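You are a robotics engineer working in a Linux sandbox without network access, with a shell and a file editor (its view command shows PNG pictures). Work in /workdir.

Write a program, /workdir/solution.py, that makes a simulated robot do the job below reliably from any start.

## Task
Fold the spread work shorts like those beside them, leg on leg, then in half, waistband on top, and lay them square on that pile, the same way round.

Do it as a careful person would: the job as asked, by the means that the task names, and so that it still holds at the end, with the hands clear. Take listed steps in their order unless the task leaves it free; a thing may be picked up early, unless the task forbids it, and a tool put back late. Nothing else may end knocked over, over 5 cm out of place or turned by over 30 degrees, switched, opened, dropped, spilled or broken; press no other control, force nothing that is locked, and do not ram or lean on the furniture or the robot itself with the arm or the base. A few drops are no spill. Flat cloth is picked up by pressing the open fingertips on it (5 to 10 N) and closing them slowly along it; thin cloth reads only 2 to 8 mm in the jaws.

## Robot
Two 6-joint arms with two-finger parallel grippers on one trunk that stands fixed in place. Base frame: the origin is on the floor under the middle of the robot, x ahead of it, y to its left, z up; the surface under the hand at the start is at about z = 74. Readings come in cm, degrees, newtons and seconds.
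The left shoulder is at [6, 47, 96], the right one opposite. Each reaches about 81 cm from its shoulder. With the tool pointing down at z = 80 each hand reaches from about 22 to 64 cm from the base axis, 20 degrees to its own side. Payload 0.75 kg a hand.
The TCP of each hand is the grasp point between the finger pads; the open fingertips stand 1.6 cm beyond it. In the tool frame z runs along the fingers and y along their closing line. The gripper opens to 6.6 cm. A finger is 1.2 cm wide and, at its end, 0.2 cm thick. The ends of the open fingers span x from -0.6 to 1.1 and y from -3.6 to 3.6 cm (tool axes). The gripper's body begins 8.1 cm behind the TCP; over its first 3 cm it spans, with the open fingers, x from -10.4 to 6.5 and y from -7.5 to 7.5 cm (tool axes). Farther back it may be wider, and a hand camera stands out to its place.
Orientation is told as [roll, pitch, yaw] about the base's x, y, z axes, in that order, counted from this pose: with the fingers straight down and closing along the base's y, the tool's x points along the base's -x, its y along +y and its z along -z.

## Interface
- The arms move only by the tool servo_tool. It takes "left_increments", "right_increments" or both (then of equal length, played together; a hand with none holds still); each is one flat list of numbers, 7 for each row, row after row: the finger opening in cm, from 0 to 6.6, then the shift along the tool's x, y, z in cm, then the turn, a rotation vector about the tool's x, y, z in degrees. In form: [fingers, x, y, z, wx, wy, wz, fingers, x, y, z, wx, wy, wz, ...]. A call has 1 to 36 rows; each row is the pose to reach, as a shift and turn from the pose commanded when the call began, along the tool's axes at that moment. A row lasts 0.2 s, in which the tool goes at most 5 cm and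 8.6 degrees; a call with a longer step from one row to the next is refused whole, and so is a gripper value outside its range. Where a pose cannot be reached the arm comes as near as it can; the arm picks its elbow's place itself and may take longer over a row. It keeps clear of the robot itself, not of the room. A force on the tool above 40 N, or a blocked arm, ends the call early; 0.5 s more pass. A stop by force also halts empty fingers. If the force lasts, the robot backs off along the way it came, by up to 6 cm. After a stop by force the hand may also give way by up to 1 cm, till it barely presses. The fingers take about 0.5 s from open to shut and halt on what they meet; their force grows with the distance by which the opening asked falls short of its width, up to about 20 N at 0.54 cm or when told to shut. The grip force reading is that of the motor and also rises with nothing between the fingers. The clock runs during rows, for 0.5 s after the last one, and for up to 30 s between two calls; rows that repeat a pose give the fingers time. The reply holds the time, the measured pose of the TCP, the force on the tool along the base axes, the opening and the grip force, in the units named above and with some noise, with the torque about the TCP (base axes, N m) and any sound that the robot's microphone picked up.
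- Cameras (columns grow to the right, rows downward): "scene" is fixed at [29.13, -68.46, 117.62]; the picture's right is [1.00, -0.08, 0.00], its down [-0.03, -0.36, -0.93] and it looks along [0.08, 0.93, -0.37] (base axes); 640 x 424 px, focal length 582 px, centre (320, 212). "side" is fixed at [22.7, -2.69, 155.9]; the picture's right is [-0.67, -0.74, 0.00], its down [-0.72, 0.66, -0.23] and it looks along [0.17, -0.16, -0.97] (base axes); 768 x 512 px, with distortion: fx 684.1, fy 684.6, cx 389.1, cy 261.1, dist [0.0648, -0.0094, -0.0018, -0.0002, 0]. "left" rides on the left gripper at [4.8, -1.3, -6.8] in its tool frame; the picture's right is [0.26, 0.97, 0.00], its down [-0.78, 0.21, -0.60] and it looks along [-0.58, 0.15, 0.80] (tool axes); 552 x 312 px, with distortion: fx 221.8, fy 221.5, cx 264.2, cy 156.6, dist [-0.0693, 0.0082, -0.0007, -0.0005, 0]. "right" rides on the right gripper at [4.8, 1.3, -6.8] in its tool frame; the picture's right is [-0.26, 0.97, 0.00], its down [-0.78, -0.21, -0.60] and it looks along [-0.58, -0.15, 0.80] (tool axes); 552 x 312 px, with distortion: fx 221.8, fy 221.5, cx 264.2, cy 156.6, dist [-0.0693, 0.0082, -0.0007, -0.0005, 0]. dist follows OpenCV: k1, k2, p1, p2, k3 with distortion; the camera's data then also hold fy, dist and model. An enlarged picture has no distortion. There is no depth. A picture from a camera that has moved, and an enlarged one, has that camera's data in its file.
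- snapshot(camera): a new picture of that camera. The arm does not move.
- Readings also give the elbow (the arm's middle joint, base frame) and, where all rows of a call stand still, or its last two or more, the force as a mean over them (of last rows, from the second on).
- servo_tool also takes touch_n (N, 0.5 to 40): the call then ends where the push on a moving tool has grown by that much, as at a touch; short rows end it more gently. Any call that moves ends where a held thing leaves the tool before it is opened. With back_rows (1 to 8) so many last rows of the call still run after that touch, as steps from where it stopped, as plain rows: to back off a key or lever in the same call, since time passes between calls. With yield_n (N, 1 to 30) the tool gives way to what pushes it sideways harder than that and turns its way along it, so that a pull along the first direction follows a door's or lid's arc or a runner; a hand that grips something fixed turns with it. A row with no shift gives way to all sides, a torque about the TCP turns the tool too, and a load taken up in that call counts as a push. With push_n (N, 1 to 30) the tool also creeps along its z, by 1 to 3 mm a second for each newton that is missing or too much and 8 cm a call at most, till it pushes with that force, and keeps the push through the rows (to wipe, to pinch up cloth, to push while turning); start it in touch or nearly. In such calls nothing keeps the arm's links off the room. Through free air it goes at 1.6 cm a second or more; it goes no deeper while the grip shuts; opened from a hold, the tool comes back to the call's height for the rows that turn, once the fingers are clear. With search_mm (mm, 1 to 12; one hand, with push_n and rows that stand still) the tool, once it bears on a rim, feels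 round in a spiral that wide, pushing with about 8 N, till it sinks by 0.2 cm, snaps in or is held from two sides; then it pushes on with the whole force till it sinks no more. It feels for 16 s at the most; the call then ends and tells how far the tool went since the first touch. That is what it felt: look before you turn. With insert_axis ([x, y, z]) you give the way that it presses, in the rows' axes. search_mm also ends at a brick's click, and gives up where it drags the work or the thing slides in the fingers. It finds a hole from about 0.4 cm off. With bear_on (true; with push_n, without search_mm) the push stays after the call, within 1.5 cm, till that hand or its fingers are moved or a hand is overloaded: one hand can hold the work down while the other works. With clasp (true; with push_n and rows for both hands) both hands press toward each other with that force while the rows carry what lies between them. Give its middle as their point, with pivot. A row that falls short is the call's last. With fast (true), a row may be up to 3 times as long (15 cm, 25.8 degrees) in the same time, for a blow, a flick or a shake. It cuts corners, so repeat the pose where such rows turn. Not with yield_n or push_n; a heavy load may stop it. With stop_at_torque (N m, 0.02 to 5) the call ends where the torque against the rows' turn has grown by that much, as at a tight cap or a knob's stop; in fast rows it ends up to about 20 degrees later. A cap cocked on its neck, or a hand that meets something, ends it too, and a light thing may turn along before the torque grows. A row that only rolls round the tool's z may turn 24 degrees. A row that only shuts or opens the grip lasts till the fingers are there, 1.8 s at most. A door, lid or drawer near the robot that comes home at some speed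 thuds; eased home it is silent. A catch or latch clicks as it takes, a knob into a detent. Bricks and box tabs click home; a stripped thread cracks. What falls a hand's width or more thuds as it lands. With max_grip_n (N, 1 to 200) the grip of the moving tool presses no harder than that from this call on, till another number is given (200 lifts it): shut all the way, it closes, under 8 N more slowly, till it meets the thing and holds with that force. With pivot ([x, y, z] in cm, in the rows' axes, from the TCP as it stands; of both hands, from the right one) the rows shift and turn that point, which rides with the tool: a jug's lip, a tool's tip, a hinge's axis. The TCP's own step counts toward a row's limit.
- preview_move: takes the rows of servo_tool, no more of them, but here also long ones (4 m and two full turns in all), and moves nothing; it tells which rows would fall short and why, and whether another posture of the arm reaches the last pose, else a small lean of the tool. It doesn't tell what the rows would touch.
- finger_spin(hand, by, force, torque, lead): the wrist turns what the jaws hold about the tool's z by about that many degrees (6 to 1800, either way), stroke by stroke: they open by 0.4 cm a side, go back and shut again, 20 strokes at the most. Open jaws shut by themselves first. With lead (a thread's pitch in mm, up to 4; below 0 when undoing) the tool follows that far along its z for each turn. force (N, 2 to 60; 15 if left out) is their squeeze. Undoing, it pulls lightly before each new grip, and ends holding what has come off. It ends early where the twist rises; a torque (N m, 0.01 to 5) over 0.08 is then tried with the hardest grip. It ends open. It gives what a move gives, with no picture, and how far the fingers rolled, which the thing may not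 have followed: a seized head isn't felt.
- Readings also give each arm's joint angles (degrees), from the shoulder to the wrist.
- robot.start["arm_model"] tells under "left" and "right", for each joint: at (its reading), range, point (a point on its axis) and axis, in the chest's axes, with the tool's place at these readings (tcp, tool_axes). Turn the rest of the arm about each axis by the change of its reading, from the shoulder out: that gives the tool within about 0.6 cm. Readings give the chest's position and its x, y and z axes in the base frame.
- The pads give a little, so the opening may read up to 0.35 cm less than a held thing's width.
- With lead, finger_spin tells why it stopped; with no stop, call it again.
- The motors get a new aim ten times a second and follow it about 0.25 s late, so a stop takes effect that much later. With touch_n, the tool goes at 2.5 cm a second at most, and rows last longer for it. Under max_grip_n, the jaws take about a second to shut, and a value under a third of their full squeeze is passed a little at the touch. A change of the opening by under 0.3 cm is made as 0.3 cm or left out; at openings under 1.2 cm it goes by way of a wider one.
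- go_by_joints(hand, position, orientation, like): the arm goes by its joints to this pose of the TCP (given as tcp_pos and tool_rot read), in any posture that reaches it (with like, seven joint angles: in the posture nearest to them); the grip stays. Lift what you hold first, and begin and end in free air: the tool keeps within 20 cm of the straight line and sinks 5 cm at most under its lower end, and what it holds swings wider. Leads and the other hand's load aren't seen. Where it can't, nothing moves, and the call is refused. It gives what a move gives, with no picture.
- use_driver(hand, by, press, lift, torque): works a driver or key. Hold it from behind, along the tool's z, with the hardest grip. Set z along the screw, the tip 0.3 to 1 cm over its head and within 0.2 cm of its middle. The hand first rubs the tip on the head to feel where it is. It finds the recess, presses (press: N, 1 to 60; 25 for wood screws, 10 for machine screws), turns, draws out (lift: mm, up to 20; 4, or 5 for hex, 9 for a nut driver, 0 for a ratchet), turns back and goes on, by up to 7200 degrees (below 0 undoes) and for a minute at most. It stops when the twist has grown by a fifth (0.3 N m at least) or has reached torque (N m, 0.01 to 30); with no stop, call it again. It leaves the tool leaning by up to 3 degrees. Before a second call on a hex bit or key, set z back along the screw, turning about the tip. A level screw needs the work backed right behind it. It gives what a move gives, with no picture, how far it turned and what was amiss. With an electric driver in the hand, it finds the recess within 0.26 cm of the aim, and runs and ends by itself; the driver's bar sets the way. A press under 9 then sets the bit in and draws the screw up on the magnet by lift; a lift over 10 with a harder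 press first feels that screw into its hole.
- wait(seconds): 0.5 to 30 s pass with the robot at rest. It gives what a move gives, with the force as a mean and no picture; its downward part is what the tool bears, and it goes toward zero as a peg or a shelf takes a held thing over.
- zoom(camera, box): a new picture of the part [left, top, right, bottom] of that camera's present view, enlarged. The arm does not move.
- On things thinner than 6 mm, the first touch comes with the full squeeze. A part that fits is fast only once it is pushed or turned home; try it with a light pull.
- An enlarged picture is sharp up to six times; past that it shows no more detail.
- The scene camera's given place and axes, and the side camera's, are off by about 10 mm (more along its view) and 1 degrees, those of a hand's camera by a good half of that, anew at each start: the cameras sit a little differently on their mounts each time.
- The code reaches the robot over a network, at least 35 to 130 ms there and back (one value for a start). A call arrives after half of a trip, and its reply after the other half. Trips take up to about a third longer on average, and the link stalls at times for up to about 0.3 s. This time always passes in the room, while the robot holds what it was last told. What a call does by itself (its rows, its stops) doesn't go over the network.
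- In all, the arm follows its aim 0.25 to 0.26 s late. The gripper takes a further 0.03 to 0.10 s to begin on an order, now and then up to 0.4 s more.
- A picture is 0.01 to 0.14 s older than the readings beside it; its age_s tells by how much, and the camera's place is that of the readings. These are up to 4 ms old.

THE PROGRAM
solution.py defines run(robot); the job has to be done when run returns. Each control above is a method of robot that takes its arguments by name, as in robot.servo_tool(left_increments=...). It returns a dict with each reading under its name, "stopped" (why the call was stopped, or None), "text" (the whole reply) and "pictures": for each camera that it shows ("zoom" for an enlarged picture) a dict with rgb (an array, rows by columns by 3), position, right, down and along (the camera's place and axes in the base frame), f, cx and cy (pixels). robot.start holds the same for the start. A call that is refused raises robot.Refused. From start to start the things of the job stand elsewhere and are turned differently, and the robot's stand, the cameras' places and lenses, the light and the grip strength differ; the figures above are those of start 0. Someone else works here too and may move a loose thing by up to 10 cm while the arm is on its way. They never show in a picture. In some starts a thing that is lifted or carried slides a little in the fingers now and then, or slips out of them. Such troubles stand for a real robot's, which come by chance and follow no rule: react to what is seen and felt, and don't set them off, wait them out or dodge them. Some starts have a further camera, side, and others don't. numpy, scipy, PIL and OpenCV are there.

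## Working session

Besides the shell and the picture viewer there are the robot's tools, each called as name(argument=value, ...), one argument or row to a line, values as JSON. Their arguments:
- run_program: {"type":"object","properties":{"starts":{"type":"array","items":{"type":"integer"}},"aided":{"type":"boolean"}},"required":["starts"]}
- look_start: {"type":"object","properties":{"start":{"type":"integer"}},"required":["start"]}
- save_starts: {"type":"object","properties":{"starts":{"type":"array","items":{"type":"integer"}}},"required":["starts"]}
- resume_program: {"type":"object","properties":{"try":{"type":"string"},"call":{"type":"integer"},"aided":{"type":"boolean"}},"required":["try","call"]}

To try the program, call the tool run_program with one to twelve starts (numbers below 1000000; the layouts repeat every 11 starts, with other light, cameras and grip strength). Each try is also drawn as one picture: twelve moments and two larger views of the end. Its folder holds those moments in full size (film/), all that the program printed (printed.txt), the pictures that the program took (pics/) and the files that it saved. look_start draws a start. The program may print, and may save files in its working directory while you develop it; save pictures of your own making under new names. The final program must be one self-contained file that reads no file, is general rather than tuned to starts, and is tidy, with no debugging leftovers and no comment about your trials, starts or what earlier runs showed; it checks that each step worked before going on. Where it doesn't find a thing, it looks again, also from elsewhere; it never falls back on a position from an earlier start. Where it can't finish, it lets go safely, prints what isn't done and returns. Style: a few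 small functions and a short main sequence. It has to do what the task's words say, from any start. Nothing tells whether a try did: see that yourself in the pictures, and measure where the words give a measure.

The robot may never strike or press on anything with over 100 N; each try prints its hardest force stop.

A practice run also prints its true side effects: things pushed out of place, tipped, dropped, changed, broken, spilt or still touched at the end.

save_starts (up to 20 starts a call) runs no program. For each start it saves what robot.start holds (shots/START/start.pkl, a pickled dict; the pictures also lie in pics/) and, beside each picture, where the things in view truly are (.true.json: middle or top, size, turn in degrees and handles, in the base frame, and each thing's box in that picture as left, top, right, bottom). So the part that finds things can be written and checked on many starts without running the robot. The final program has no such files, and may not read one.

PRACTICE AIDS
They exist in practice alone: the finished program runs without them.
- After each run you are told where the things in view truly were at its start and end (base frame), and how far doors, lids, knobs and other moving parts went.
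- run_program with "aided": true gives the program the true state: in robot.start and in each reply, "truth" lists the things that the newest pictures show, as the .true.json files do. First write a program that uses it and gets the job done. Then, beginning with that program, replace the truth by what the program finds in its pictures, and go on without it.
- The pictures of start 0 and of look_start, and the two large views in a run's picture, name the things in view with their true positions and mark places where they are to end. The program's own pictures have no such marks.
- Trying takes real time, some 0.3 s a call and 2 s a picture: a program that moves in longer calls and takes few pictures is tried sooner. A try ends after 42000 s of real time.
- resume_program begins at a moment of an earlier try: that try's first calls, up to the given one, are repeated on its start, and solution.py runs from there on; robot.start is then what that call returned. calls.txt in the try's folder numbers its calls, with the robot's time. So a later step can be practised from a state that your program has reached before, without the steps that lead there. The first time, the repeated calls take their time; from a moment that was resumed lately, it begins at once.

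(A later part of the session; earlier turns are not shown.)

View /workdir/view/s.png

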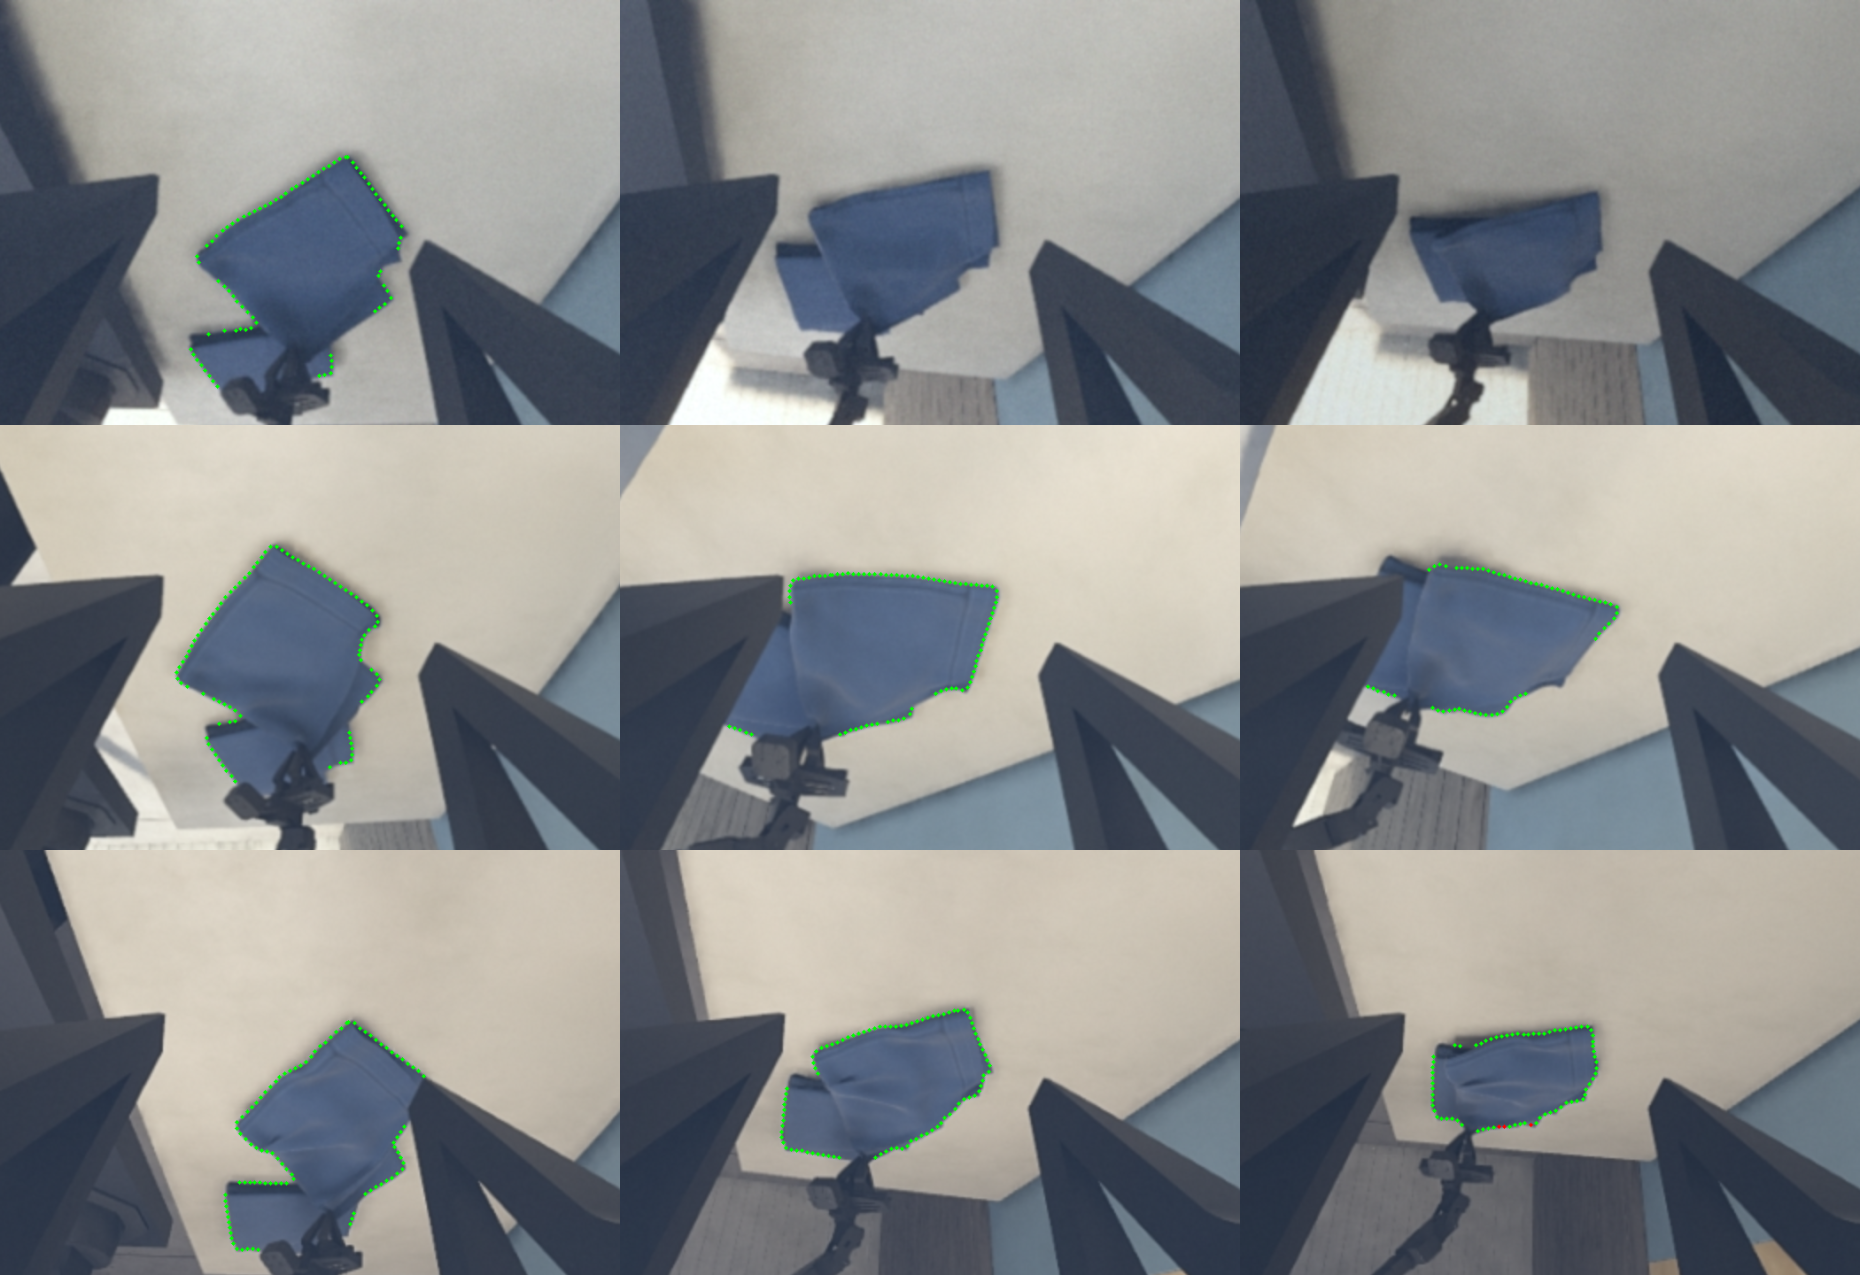

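```bash
cd /workdir; ls dev; wc -l dev/p_*.py; cat dev/mk.sh; cat dev/p_geo.py
```

```text
an1.py
build.py
dbg.py
dbg2.py
drag0.py
drag1.py
drag2.py
drag3.py
dragev.py
dragpic.py
e1.py
e10.py
e2.py
e3.py
e4.py
e5.py
e6.py
e7.py
e8.py
e9.py
ends.py
errs.pkl
ev.py
flip.py
geo.py
legs.py
lib0.py
lib1.py
lib2.py
lib3.py
lib4.py
mk.sh
mock.py
mock2.py
mock3.py
p_drag.py
p_geo.py
p_job.py
p_mot.py
p_vis.py
pics.py
raw.py
sheet.py
t1.py
t2.py
t3.py
t4.py
tops.py
tpl_pts.pkl
tv.py
v.py
var.py
vis0.py
   55 dev/p_drag.py
  122 dev/p_geo.py
  249 dev/p_job.py
  151 dev/p_mot.py
  193 dev/p_vis.py
  770 total
cd /workdir && python3 dev/build.py p_geo.py p_vis.py p_mot.py p_drag.py p_job.py var.py dbg2.py
"""Fold the spread shorts leg on leg and in half, and lay them square on the pile.

Lengths are cm and angles degrees. A point on the table is a complex number x + iy. A hand's
pose is (place of the fingertips, tool axes), as they truly are in the base frame.
"""
from typing import NamedTuple

import cv2
import numpy as np
from scipy.optimize import least_squares
from scipy.spatial import cKDTree
from scipy.spatial.transform import Rotation

HANDS = ("left", "right")
SHOULDER = {"left": np.array([6., 47., 96.]), "right": np.array([6., -47., 96.])}
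UPPER_ARM, FOREARM, WRIST_TO_TIP, TCP_TO_TIP = 30.6, 30., 21.6, 1.6
DOWN, UP = np.diag([-1., 1., -1.]), np.array([0., 0., 1.])
OPEN = 6.6
TABLE_Z, CLOTH_Z, PILE_Z = 74., 74.3, 77.2


class Trouble(Exception):
    """A step could not be done."""


# ---------------------------------------------------------------- geometry

def unit(angle):
    return np.exp(1j * np.radians(angle))


def heading(direction):
    return np.degrees(np.angle(direction))


def wrap(angle, period=360):
    return (angle + period / 2) % period - period / 2


def xyz(point, z=0.):
    return np.array([point.real, point.imag, z])


def plan(place):
    return place[..., 0] + 1j * place[..., 1]


def rotation(vector):
    return cv2.Rodrigues(np.radians(vector))[0]


def turn_of(matrix):
    return Rotation.from_matrix(matrix).as_rotvec(degrees=True)


class Frame(NamedTuple):
    """Where a thing lies on the table; called with one of its own points, it gives that point's place."""
    origin: complex
    angle: float

    def __call__(self, point):
        return self.origin + unit(self.angle) * point

    def own(self, point):
        return (point - self.origin) / unit(self.angle)


def tool(yaw, lean=0., toward=0.):
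    """Tool axes with the fingers pointing down and then leaning toward a heading."""
    return rotation(xyz(-1j * unit(toward)) * lean) @ rotation(UP * yaw) @ DOWN


def outward(hand, point):
    return heading(point - plan(SHOULDER[hand]))


def slack(hand, tip, axes):
    """How much farther from its shoulder the wrist could go."""
    wrist = tip - WRIST_TO_TIP * axes[:, 2] - SHOULDER[hand]
    if wrist[2] > 9:
        return UPPER_ARM + FOREARM - .2 - np.linalg.norm(wrist)
    return UPPER_ARM - .4 + np.sqrt(max(0., FOREARM ** 2 - (4.6 - wrist[2]) ** 2)) - abs(plan(wrist))


def leaning(hand, tip, axes, toward):
    """The pose leaned toward a heading as far as it takes for the arm to reach it."""
    hinge, leans = xyz(-1j * unit(toward)), np.arange(0, 66., 5.)
    room = np.maximum.accumulate([slack(hand, tip, rotation(hinge * lean) @ axes) for lean in leans])
    lean = np.interp(min(2., room[-1] - .3), room, leans)
    return tip - xyz(unit(toward)) * max(0., 1.2 - room[-1]), rotation(hinge * lean) @ axes


def reach(hand, point, z, yaw, lean=0., level=False):
    """A pose at this point that leans away from the shoulder no more than it has to.

    With level, it leans so that both fingertips stay at the same height.
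    """
    toward = outward(hand, point)
    if level:
        toward += wrap(yaw - toward, 180)
    return leaning(hand, xyz(point, z), tool(yaw, lean, toward), toward)


def viewpoint(hand, point, z, target):
    """A pose at this point whose camera sees the target between the open fingers."""
    toward = heading(target - point)
    lean = np.degrees(np.arctan2(abs(target - point) + 5, z + 8 - TABLE_Z)) - 24
    return xyz(point, z), tool(toward + (-14 if hand == "left" else 14), lean, toward)


def joint_twists(hand, tip, axes):
    """Turn and shift of the fingertips (rows) for one degree of each of the arm's joints (columns)."""
    shoulder, wrist = SHOULDER[hand], tip - WRIST_TO_TIP * axes[:, 2]
    span = np.linalg.norm(wrist - shoulder)
    along, hinge = (wrist - shoulder) / span, xyz(1j * unit(outward(hand, plan(wrist))))
    foot = (span ** 2 + UPPER_ARM ** 2 - FOREARM ** 2) / (2 * span)
    elbow = shoulder + foot * along + np.sqrt(max(0., UPPER_ARM ** 2 - foot ** 2)) * np.cross(along, hinge)
    forearm = (wrist - elbow) / FOREARM
    bend = np.cross(forearm, axes[:, 2])
    pins = np.array([UP, hinge, hinge, forearm, bend / max(np.linalg.norm(bend), .1), axes[:, 2]])
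    return np.vstack([pins.T, np.radians(np.cross(pins, tip - [shoulder, shoulder, elbow, wrist, wrist, wrist])).T])
```

```bash
cd /workdir; cat dev/p_vis.py
```

```text
# ---------------------------------------------------------------- seeing

def colours(rgb):
    """For each pixel: how blue it is beside the pale table, whether it is cloth, whether it is table."""
    image = cv2.GaussianBlur(rgb.astype(np.float32), (0, 0), .8)
    warm = image[..., 0] - .5 * image[..., 2]
    r, g, b = cv2.split(image / np.median(image[warm > .8 * np.percentile(warm, 95)], 0))
    cloth = ((b - r > .245) & (b - g > .17 * (b + .15))).astype(np.uint8)
    return b - r, cv2.morphologyEx(cloth, cv2.MORPH_OPEN, np.ones((3, 3))), (b - r < .11) & (r > .55)


def sample(image, pixels):
    return cv2.remap(np.float32(image), np.float32(pixels.real), np.float32(pixels.imag), cv2.INTER_LINEAR)


def cloth_edges(rgb):
    """Pixels where cloth borders on the table, and the outward direction at each."""
    blue, cloth, table = colours(rgb)
    dark = (blue > .15).astype(np.uint8)
    contours = [c[::3, 0] for c in cv2.findContours(dark, cv2.RETR_LIST, cv2.CHAIN_APPROX_NONE)[0] if len(c) > 40]
    column, row = np.vstack(contours + [[0, 0]]).T
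    down, right = np.gradient(-cv2.GaussianBlur(np.float32(dark), (0, 0), 2))
    pixels, out = column + 1j * row, unit(heading(right[row, column] + 1j * down[row, column]))

    def across(image, steps):
        return sample(image, pixels[:, None] + out[:, None] * np.array(steps))

    good = (across(cloth, [-3, -5, -7]).sum(1) > 1.5) & (across(table, [4, 6]).sum(1) > .9)
    ramp = across(blue, np.arange(-3, 4.01, .25))
    ramp = np.clip((ramp - ramp[:, -1:]) / np.maximum(ramp[:, :1] - ramp[:, -1:], .1), 0, 1)
    return (pixels + out * (.25 * ramp.sum(1) - 3.125))[good], out[good]


class View:
    """A picture from a hand's camera with the cloth edges in it."""

    def __init__(self, hand, picture, pose, errors):
        self.hand, self.picture, self.pose, self.errors = hand, picture, pose, errors
        self.twists = joint_twists(hand, *pose)
        self.lens = np.array([[picture["f"], 0, picture["cx"] - .5],
                              [0, picture.get("fy", picture["f"]), picture["cy"] - .5], [0, 0, 1]])
        self.dist = np.array(picture.get("dist", np.zeros(5)), float)
        pixels, out = cloth_edges(picture["rgb"])
        self.rays, self.outer_rays = self.ray(pixels), self.ray(pixels + out)

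    def ray(self, pixels):
        rays = np.ones((len(pixels), 3))
        if len(pixels):
            rays[:, :2] = cv2.undistortPoints(np.c_[pixels.real, pixels.imag][:, None], self.lens, self.dist)[:, 0]
        return rays

    def camera(self):
        """The camera's true place and axes, given the errors of the joints and of its mount."""
        (tip, axes), error = self.pose, self.errors[self.hand]
        twist = self.twists @ error[:6] + np.r_[axes @ error[6:9], axes @ error[9:]]
        turn = rotation(twist[:3])
        place = tip + twist[3:] + turn @ (self.picture["position"] - tip)
        return place, turn @ np.array([self.picture[name] for name in ("right", "down", "along")]).T

    def ground(self, rays, z):
        place, axes = self.camera()
        rays = rays @ axes.T
        return plan(place) + plan(rays) * (z - place[2]) / np.minimum(rays[:, 2], -1e-3)

    def pixels(self, points, z):
        place, axes = self.camera()
        seen = (np.c_[points.real, points.imag, np.broadcast_to(z, points.shape)] - place) @ axes
        seen[:, 2] = np.maximum(seen[:, 2], .5 * abs(plan(seen)))
        return plan(cv2.projectPoints(seen, np.zeros(3), np.zeros(3), self.lens, self.dist)[0][:, 0])

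    def edges(self, z):
        """The edges, taken to lie at height z: their points, outward normals and uncertainty."""
        points = self.ground(self.rays, z)
        step = self.ground(self.outer_rays, z) - points
        along = self.ground(self.rays + np.cross(UP, self.outer_rays - self.rays), z) - points
        normals = 1j * unit(heading(along))
        width = (step / normals).real
        return points, normals * np.sign(width), np.hypot(.7 * width, .15)


def edges_of(views, z):
    return [np.concatenate(part) for part in zip(*(view.edges(z) for view in views))]


class Outline:
    """A thing's border as close points with outward normals, from its corners in clockwise order."""

    def __init__(self, name, corners, z=CLOTH_Z, closed=True):
        self.name, corners = name, np.array(corners, complex)
        sides = list(zip(corners, np.roll(corners, -1)))[:None if closed else -1]
        runs = [(a + (b - a) * s, 1j * (b - a) / abs(b - a))
                for a, b in sides for s in np.arange(.1, abs(b - a), .25) / abs(b - a)]
        (self.points, self.normals), self.corners, self.z = np.array(runs).T, corners, z
        self.tree = cKDTree(self.key(self.points, self.normals))

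    @staticmethod
    def key(points, normals):
        return np.c_[points.real, points.imag, 1.5 * normals.real, 1.5 * normals.imag]

    def pair(self, frame, points, normals, gate):
        """Which of the edge points belong to this outline, and to which of its points."""
        normals = normals / unit(frame.angle)
        index = self.tree.query(self.key(frame.own(points), normals))[1]
        good = (abs(frame.own(points) - self.points[index]) < gate) & ((normals / self.normals[index]).real > .8)
        return good, index[good]

    def misfit(self, frame, points, index):
        return ((frame.own(points) - self.points[index]) / self.normals[index]).real


def vote(views, outline, guess, radius, swing):
    """The rough frame, near the guess, in which most of the seen edges lie on the outline."""
    points, normals, doubt = edges_of(views, outline.z)
    keep = np.unique(np.round(points[doubt < .8] / 1.5), return_index=True)[1]
    points, normals = points[doubt < .8][keep], normals[doubt < .8][keep]
    bins = np.arange(-radius - .75, radius + 1.5, 1.5)
    best = (0, guess)
    for angle in guess.angle + np.arange(-swing, swing + 1, 4):
        seen, own = np.nonzero((normals[:, None] / (outline.normals[::4] * unit(angle))).real > .95)
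        shifts = points[seen] - outline.points[::4][own] * unit(angle) - guess.origin
        votes = cv2.GaussianBlur(np.histogram2d(shifts.real, shifts.imag, bins)[0], (0, 0), .9)
        i, j = np.unravel_index(votes.argmax(), votes.shape)
        if votes[i, j] > best[0]:
            best = (votes[i, j], Frame(guess.origin + complex(bins[i] + .75, bins[j] + .75), angle))
    return best[1]


def align(views, outline, frame, gates=(3., 2., 1.2, 1.)):
    """Fit the outline to the seen edges; gives its frame and the share of it that was seen there."""
    points, normals, doubt = edges_of(views, outline.z)
    for gate in gates:
        good, index = outline.pair(frame, points, normals, gate)
        for _ in range(3):
            miss = outline.misfit(frame, points[good], index)
            weight = 1 / np.hypot(doubt[good], miss * 1.5 / gate)
            normal, arm = outline.normals[index], outline.points[index]
            rows = np.c_[normal.real, normal.imag, np.radians((1j * arm / normal).real)] * weight[:, None]
            x, y, angle = np.linalg.solve(rows.T @ rows + np.diag([1, 1, .1]), rows.T @ (miss * weight))
            frame = Frame(frame(complex(x, y)), frame.angle + angle)
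    return frame, len(np.unique(index // 8)) / (len(outline.points) / 8)


def find(views, outline, guess, radius=12., swing=16):
    return align(views, outline, vote(views, outline, guess, radius, swing))


def calibrate(views, outline, frame, errors):
    """Fit the arms' joint and camera errors so that all views show the outline in one place."""
    spread = np.tile([1., .7, .7, 2.5, 2., 1.7, .45, .45, .45, .4, .4, .4], 2)

    def take(x):
        errors.update(left=x[:12].copy(), right=x[12:24].copy())
        return Frame(complex(x[24], x[25]), x[26])

    def residuals(x):
        placed = take(x)
        points = np.concatenate([view.ground(view.rays, outline.z) for view in views])[good]
        return np.r_[outline.misfit(placed, points, index) * weight, x[:24] / spread]

    x = np.r_[np.zeros(24), frame.origin.real, frame.origin.imag, frame.angle]
    for gate in (7., 5., 3.5, 2.5, 1.5, 1., .8):
        frame = take(x)
        points, normals, doubt = edges_of(views, outline.z)
        good, index = outline.pair(frame, points, normals, gate * (doubt < .8))
        weight = .3 / np.hypot(doubt[good], outline.misfit(frame, points[good], index) * 1.5 / gate) / max(1, gate)
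        x = least_squares(residuals, x, max_nfev=3).x
    frame = take(x)
    points, normals, doubt = edges_of(views, outline.z)
    near, close = (outline.pair(frame, points, normals, gate * (doubt < .8))[0] for gate in (3., .7))
    return frame, close.sum() / max(near.sum(), 1)


def excess(views, outline, frame):
    """How far cloth is seen to stick out beyond the outline."""
    points, _, doubt = edges_of(views, outline.z)
    border = np.float32(np.c_[outline.corners.real, outline.corners.imag])
    beyond = np.array([-cv2.pointPolygonTest(border, (p.real, p.imag), True) for p in frame.own(points[doubt < .8])])
    return np.percentile(np.r_[0, beyond[beyond < 12]], 97)


# The left half of the spread shorts from crotch to waist: x runs from the hems to the waistband.
HALF = np.array([19, 18.2 + 1.1j, 16.3 + 1.9j, .1 + 3.6j, 31.7j, 16.8 + 30.4j, 19.2 + 28.7j, 23.9 + 28.3j,
                 29.8 + 26.7j, 35.5 + 24.5j, 40 + 22.3j, 43.8 + 20.1j, 48 + 19.7j, 47.8])
HEM, WAIST = HALF[4], HALF[12]
SPREAD = Outline("the spread shorts", np.r_[HALF, HALF[-2:0:-1].conj()])
LOWER_LEG = Outline("the right leg", HALF[:0:-1].conj(), closed=False)
LOOSE_LEG = Outline("the hem of the left leg", HALF[3:9], closed=False)
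LEG_ON_LEG = Outline("the shorts folded leg on leg", HALF[::-1].conj())
# The folded shorts about the corner in which their centre fold meets the waistband.
PACKET = Outline("the folded shorts", [-22 - .7j, -12, 0, -17j], 74.8, closed=False)
# The top of the pile about its middle, with the waistband toward x.
PILE = Outline("the pile", [13.3 + 15.1j, 13 - 3.8j, 8.9 - 4.1j, 5.9 - 5.9j, 5.9 - 13.3j, 4.6 - 13.9j, 4.2 - 15.2j,
                            -6.8 - 14.3j, -11.4 - 13.4j, -13.8 - 12j, -15 - 9.9j, -13.1 + 15.6j, 15.1j], 76.6)
```

```bash
cd /workdir; cat dev/p_mot.py dev/p_drag.py
```

```text
# ---------------------------------------------------------------- moving

def sagged(hand, pose, sign):
    """Where the soft joints bring a commanded pose (sign 1), or the command that ends at a pose (-1)."""
    tip, axes = pose
    arm = plan(tip - SHOULDER[hand])
    out = arm / abs(arm)
    return tip - sign * xyz(out * .02 * (abs(arm) - 20), .022 * (abs(arm) - 20)), rotation(xyz(1j * out) * sign) @ axes


def within_reach(hand, place, axes):
    """The TCP command, drawn in toward the shoulder if the arm is too short for it."""
    short = .3 - slack(hand, place + TCP_TO_TIP * axes[:, 2], axes)
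    return place - xyz(unit(outward(hand, plan(place)))) * max(0., 1.2 * short), axes


def raised(pose, shift):
    return pose[0] + (UP * shift if np.isscalar(shift) else shift), pose[1]


class Rig:
    """The robot, with its readings and commands corrected for the errors of its joints."""

    def __init__(self, robot):
        self.robot, self.reading = robot, robot.start
        self.errors = {hand: np.zeros(12) for hand in HANDS}
        self.opening = dict.fromkeys(HANDS, OPEN)
        self.pressed = dict.fromkeys(HANDS, 0.)

    def read_pose(self, hand):
        axes = Rotation.from_euler("xyz", self.reading[hand + "_tool_rot"], degrees=True).as_matrix() @ DOWN
        return self.reading[hand + "_tcp_pos"] + TCP_TO_TIP * axes[:, 2], axes

    def corrected(self, hand, pose, sign):
        twist = sign * joint_twists(hand, *pose) @ self.errors[hand][:6]
        return pose[0] + twist[3:], rotation(twist[:3]) @ pose[1]

    def pose(self, hand):
        return self.corrected(hand, self.read_pose(hand), 1)

    def point(self, hand):
        return plan(self.pose(hand)[0])

    def gap(self, hand):
        return self.reading[hand + "_finger_gap"]

    def command(self, hand, pose):
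        """The TCP command that brings the fingertips to this pose."""
        tip, axes = sagged(hand, self.corrected(hand, pose, -1), -1)
        return tip - TCP_TO_TIP * axes[:, 2], axes

    def rows(self, ways, step):
        """Each hand's commands, from the present one on, cut into rows that the arms can follow together."""
        rows = {}
        for hand in ways:
            place, axes = self.command(hand, self.pose(hand))
            rows[hand] = [(place + self.pressed[hand] * axes[:, 2], axes, self.opening[hand])]
        for k in range(max(map(len, ways.values()))):
            legs = {}
            for hand, way in ways.items():
                goal, (place, axes, opening) = way[min(k, len(way) - 1)], rows[hand][-1]
                to_place, to_axes = within_reach(hand, *self.command(hand, goal[:2]))
                legs[hand] = place, axes, to_place - place, turn_of(to_axes @ axes.T), (*goal[2:], opening)[0]
            count = int(max(max(np.linalg.norm(leg[2]) / step, np.linalg.norm(leg[3]) / 8) for leg in legs.values())) + 1
            for hand, (place, axes, shift, turn, opening) in legs.items():
                rows[hand] += [(*within_reach(hand, place + shift * s, rotation(turn * s) @ axes), opening)
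                               for s in np.arange(1, count + 1) / count]
        return rows

    def move(self, step=4.3, push=None, **ways):
        """Lead hands through lists of poses, each with a finger opening if that is to change.

        With push, the fingertips press on what is under them. Tells whether the move ran to its end.
        """
        if push:
            self.pressed.update(dict.fromkeys(ways, 0.))
        rows = self.rows(ways, step)
        for first in range(0, max(map(len, rows.values())) - 1, 36):
            call = {"push_n": push} if push else {}
            for hand, ((start, frame, _), *rest) in ((hand, rows[hand][first:first + 37]) for hand in ways):
                call[hand + "_increments"] = [float(value) for place, axes, opening in rest for value in
                                              (opening, *frame.T @ (place - start), *turn_of(frame.T @ axes))]
                self.opening[hand] = rest[-1][2]
            self.reading = self.robot.servo_tool(**call)
            whole = not self.reading["stopped"] and "short by" not in self.reading["text"]
            self.pressed.update(dict.fromkeys(ways, 1.2 if push and whole else 0.))
            if not whole:
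                return False
        return True

    def settle(self, **goals):
        """Take up what is left between the hands and their goals."""
        for _ in range(2):
            if all(np.linalg.norm(self.pose(hand)[0] - goal[0]) < .4 for hand, goal in goals.items()):
                return
            self.move(**{hand: [goal] for hand, goal in goals.items()})

    def look(self, hand):
        return View(hand, self.robot.snapshot(camera=hand)["pictures"][hand], self.read_pose(hand), self.errors)


def touch_down(rig, spots, opening):
    """Bring open fingertips just over their spots; gives the poses from which they creep onto them."""
    hover = {hand: raised(spot, 1.4) for hand, spot in spots.items()}
    ways = {}
    for hand, spot in spots.items():
        tip, axes = rig.pose(hand)
        ways[hand] = [(xyz(plan(tip), max(tip[2], spot[0][2] + 6)), axes, opening),
                      raised(spot, 6), raised(spot, 3.5), raised(spot, 2.2)]
    rig.move(**ways)
    rig.move(**{hand: [pose] for hand, pose in hover.items()})
    return {hand: (tip - axes[:, 2] * (rig.pose(hand)[0][2] - tip[2]) / -axes[2, 2], axes)
            for hand, (tip, axes) in spots.items()}


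def pinch(rig, spots, opening, push, drift=0j):
    """Press the open fingertips on the cloth and close them along it, shifting by drift meanwhile."""
    starts = touch_down(rig, spots, opening)
    closing = np.r_[np.zeros(5), np.linspace(0, 1, 7), 1, 1]
    rig.move(push=push, **{hand: [(*raised(start, xyz(drift * s)), opening * (1 - s)) for s in closing]
                           for hand, start in starts.items()})
    for _ in range(2):
        if max(map(rig.gap, spots)) > 1.2:
            rig.move(push=push, **{hand: [(*rig.pose(hand), rig.gap(hand) * s) for s in (1, 1, .6, .3, 0, 0, 0)]
                                   for hand in spots})


def let_go(rig, *hands):
    """Open the fingers where they are and rise clear of the cloth."""
    poses = {hand: rig.pose(hand) for hand in hands}
    rig.move(**{hand: [(*pose, max(3.5, rig.opening[hand]))] * 3 + [(*raised(pose, 3), OPEN), raised(pose, 9)]
                for hand, pose in poses.items()})


def search(rig, outline, guess, least, radius=12., swing=16, **lookouts):
    """Find an outline near the guess from lookouts (point, height, target), and from beside them if need be.

    Gives its frame and the views; least is the share of it that has to be seen.
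    """
    for shift in (0, 7, 7j, -7j):
        poses = {hand: viewpoint(hand, point + shift, z + abs(shift) / 2, target)
                 for hand, (point, z, target) in lookouts.items()}
        ways = {hand: [raised(rig.pose(hand), max(0., 83 - rig.pose(hand)[0][2])), pose]
                for hand, pose in poses.items() if np.linalg.norm(rig.pose(hand)[0] - pose[0]) > 2}
        if ways:
            rig.move(**ways)
        views = [rig.look(hand) for hand in lookouts]
        frame, share = find(views, outline, guess, radius, swing)
        if share > least:
            return frame, views
    raise Trouble(f"could not find {outline.name}")
# ---------------------------------------------------------------- dragging

# Where the left and the right hand take the half fold, in the frame of the spread shorts.
GRASP = {"left": 20.5 - 5.3j, "right": 19.7 - 25.8j}


def bearing_points():
    """Where the folded shorts bear on their ground, from the corner by which they are dragged."""
    grid = (np.arange(2, 48, 4)[:, None] + 1j * np.arange(2, 32, 4)).ravel()
    border = np.float32(np.c_[HALF.real, HALF.imag])
    grid = np.array([p for p in grid if cv2.pointPolygonTest(border, (p.real, p.imag), False) > 0])
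    return abs(grid.real - GRASP["right"].real) - 2.7 - 1j * (GRASP["right"].imag + grid.imag)


BEARING = bearing_points()


def trail(paths, angle, pile):
    """The packet's heading at each point of these paths (rows) when its corner is led along them.

    At each step it turns so that friction takes the least work; the pile holds harder than the table.
    """
    angles = [np.full(len(paths), float(angle))]
    load = 1 + np.tanh((abs(BEARING) - 8.4) / 3)
    for here, there in zip(paths.T[:-1], paths.T[1:]):
        move, turn = (there - here)[:, None], np.zeros(len(paths))
        for _ in range(6):
            arms = BEARING * unit(angles[-1] + np.degrees(turn) / 2)[:, None]
            over = pile.own(arms + (here + there)[:, None] / 2)
            on_pile = (1 + np.tanh((16.8 - abs(over.real)) / 2)) * (1 + np.tanh((18.8 - abs(over.imag)) / 2))
            drag = load * (1 + 2 * on_pile) / (abs(move + 1j * turn[:, None] * arms) + .05 * abs(move) + 1e-6)
            turn = -(drag * (move / (1j * arms)).real * abs(arms) ** 2).sum(1) / (drag * abs(arms) ** 2).sum(1)
        angles.append(angles[-1] + np.degrees(turn))
    return np.array(angles).T


def plan_drag(start, angle, goal, pile):
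    """A curve to the goal that leaves the packet square to the pile, and the packet's headings along it.

    The corner may only pull: led toward either of its edges, it would buckle the cloth.
    """
    s = np.linspace(0, 1, int(abs(goal - start) / 2.2) + 4)
    random = np.random.default_rng(0)
    bends, spread = np.array([1 / 3, 2 / 3], complex), .4
    for _ in range(5):
        tried = bends + spread * np.r_[[[0, 0]], plan(random.normal(size=(60, 2, 2)))]
        paths = start + (goal - start) * (tried @ [3 * s * (1 - s) ** 2, 3 * s ** 2 * (1 - s)] + s ** 3)
        angles = trail(paths, angle, pile)
        steps = np.diff(paths) / unit((angles[:, 1:] + angles[:, :-1]) / 2)
        buckling = sum(weight * np.maximum(0, (steps / unit(way)).real) for way, weight in ((90, 2), (112, .5), (17, .5)))
        beyond = np.maximum(0, abs(paths - plan(SHOULDER["right"])) - 68) + np.maximum(0, 26 - paths.real)
        cost = .5 * abs(angles[:, -1] - pile.angle) + (buckling + .08 * abs(steps)).sum(1) + beyond.sum(1)
        best = cost.argmin()
        bends, spread = tried[best], .55 * spread
    return paths[best], angles[best]
```

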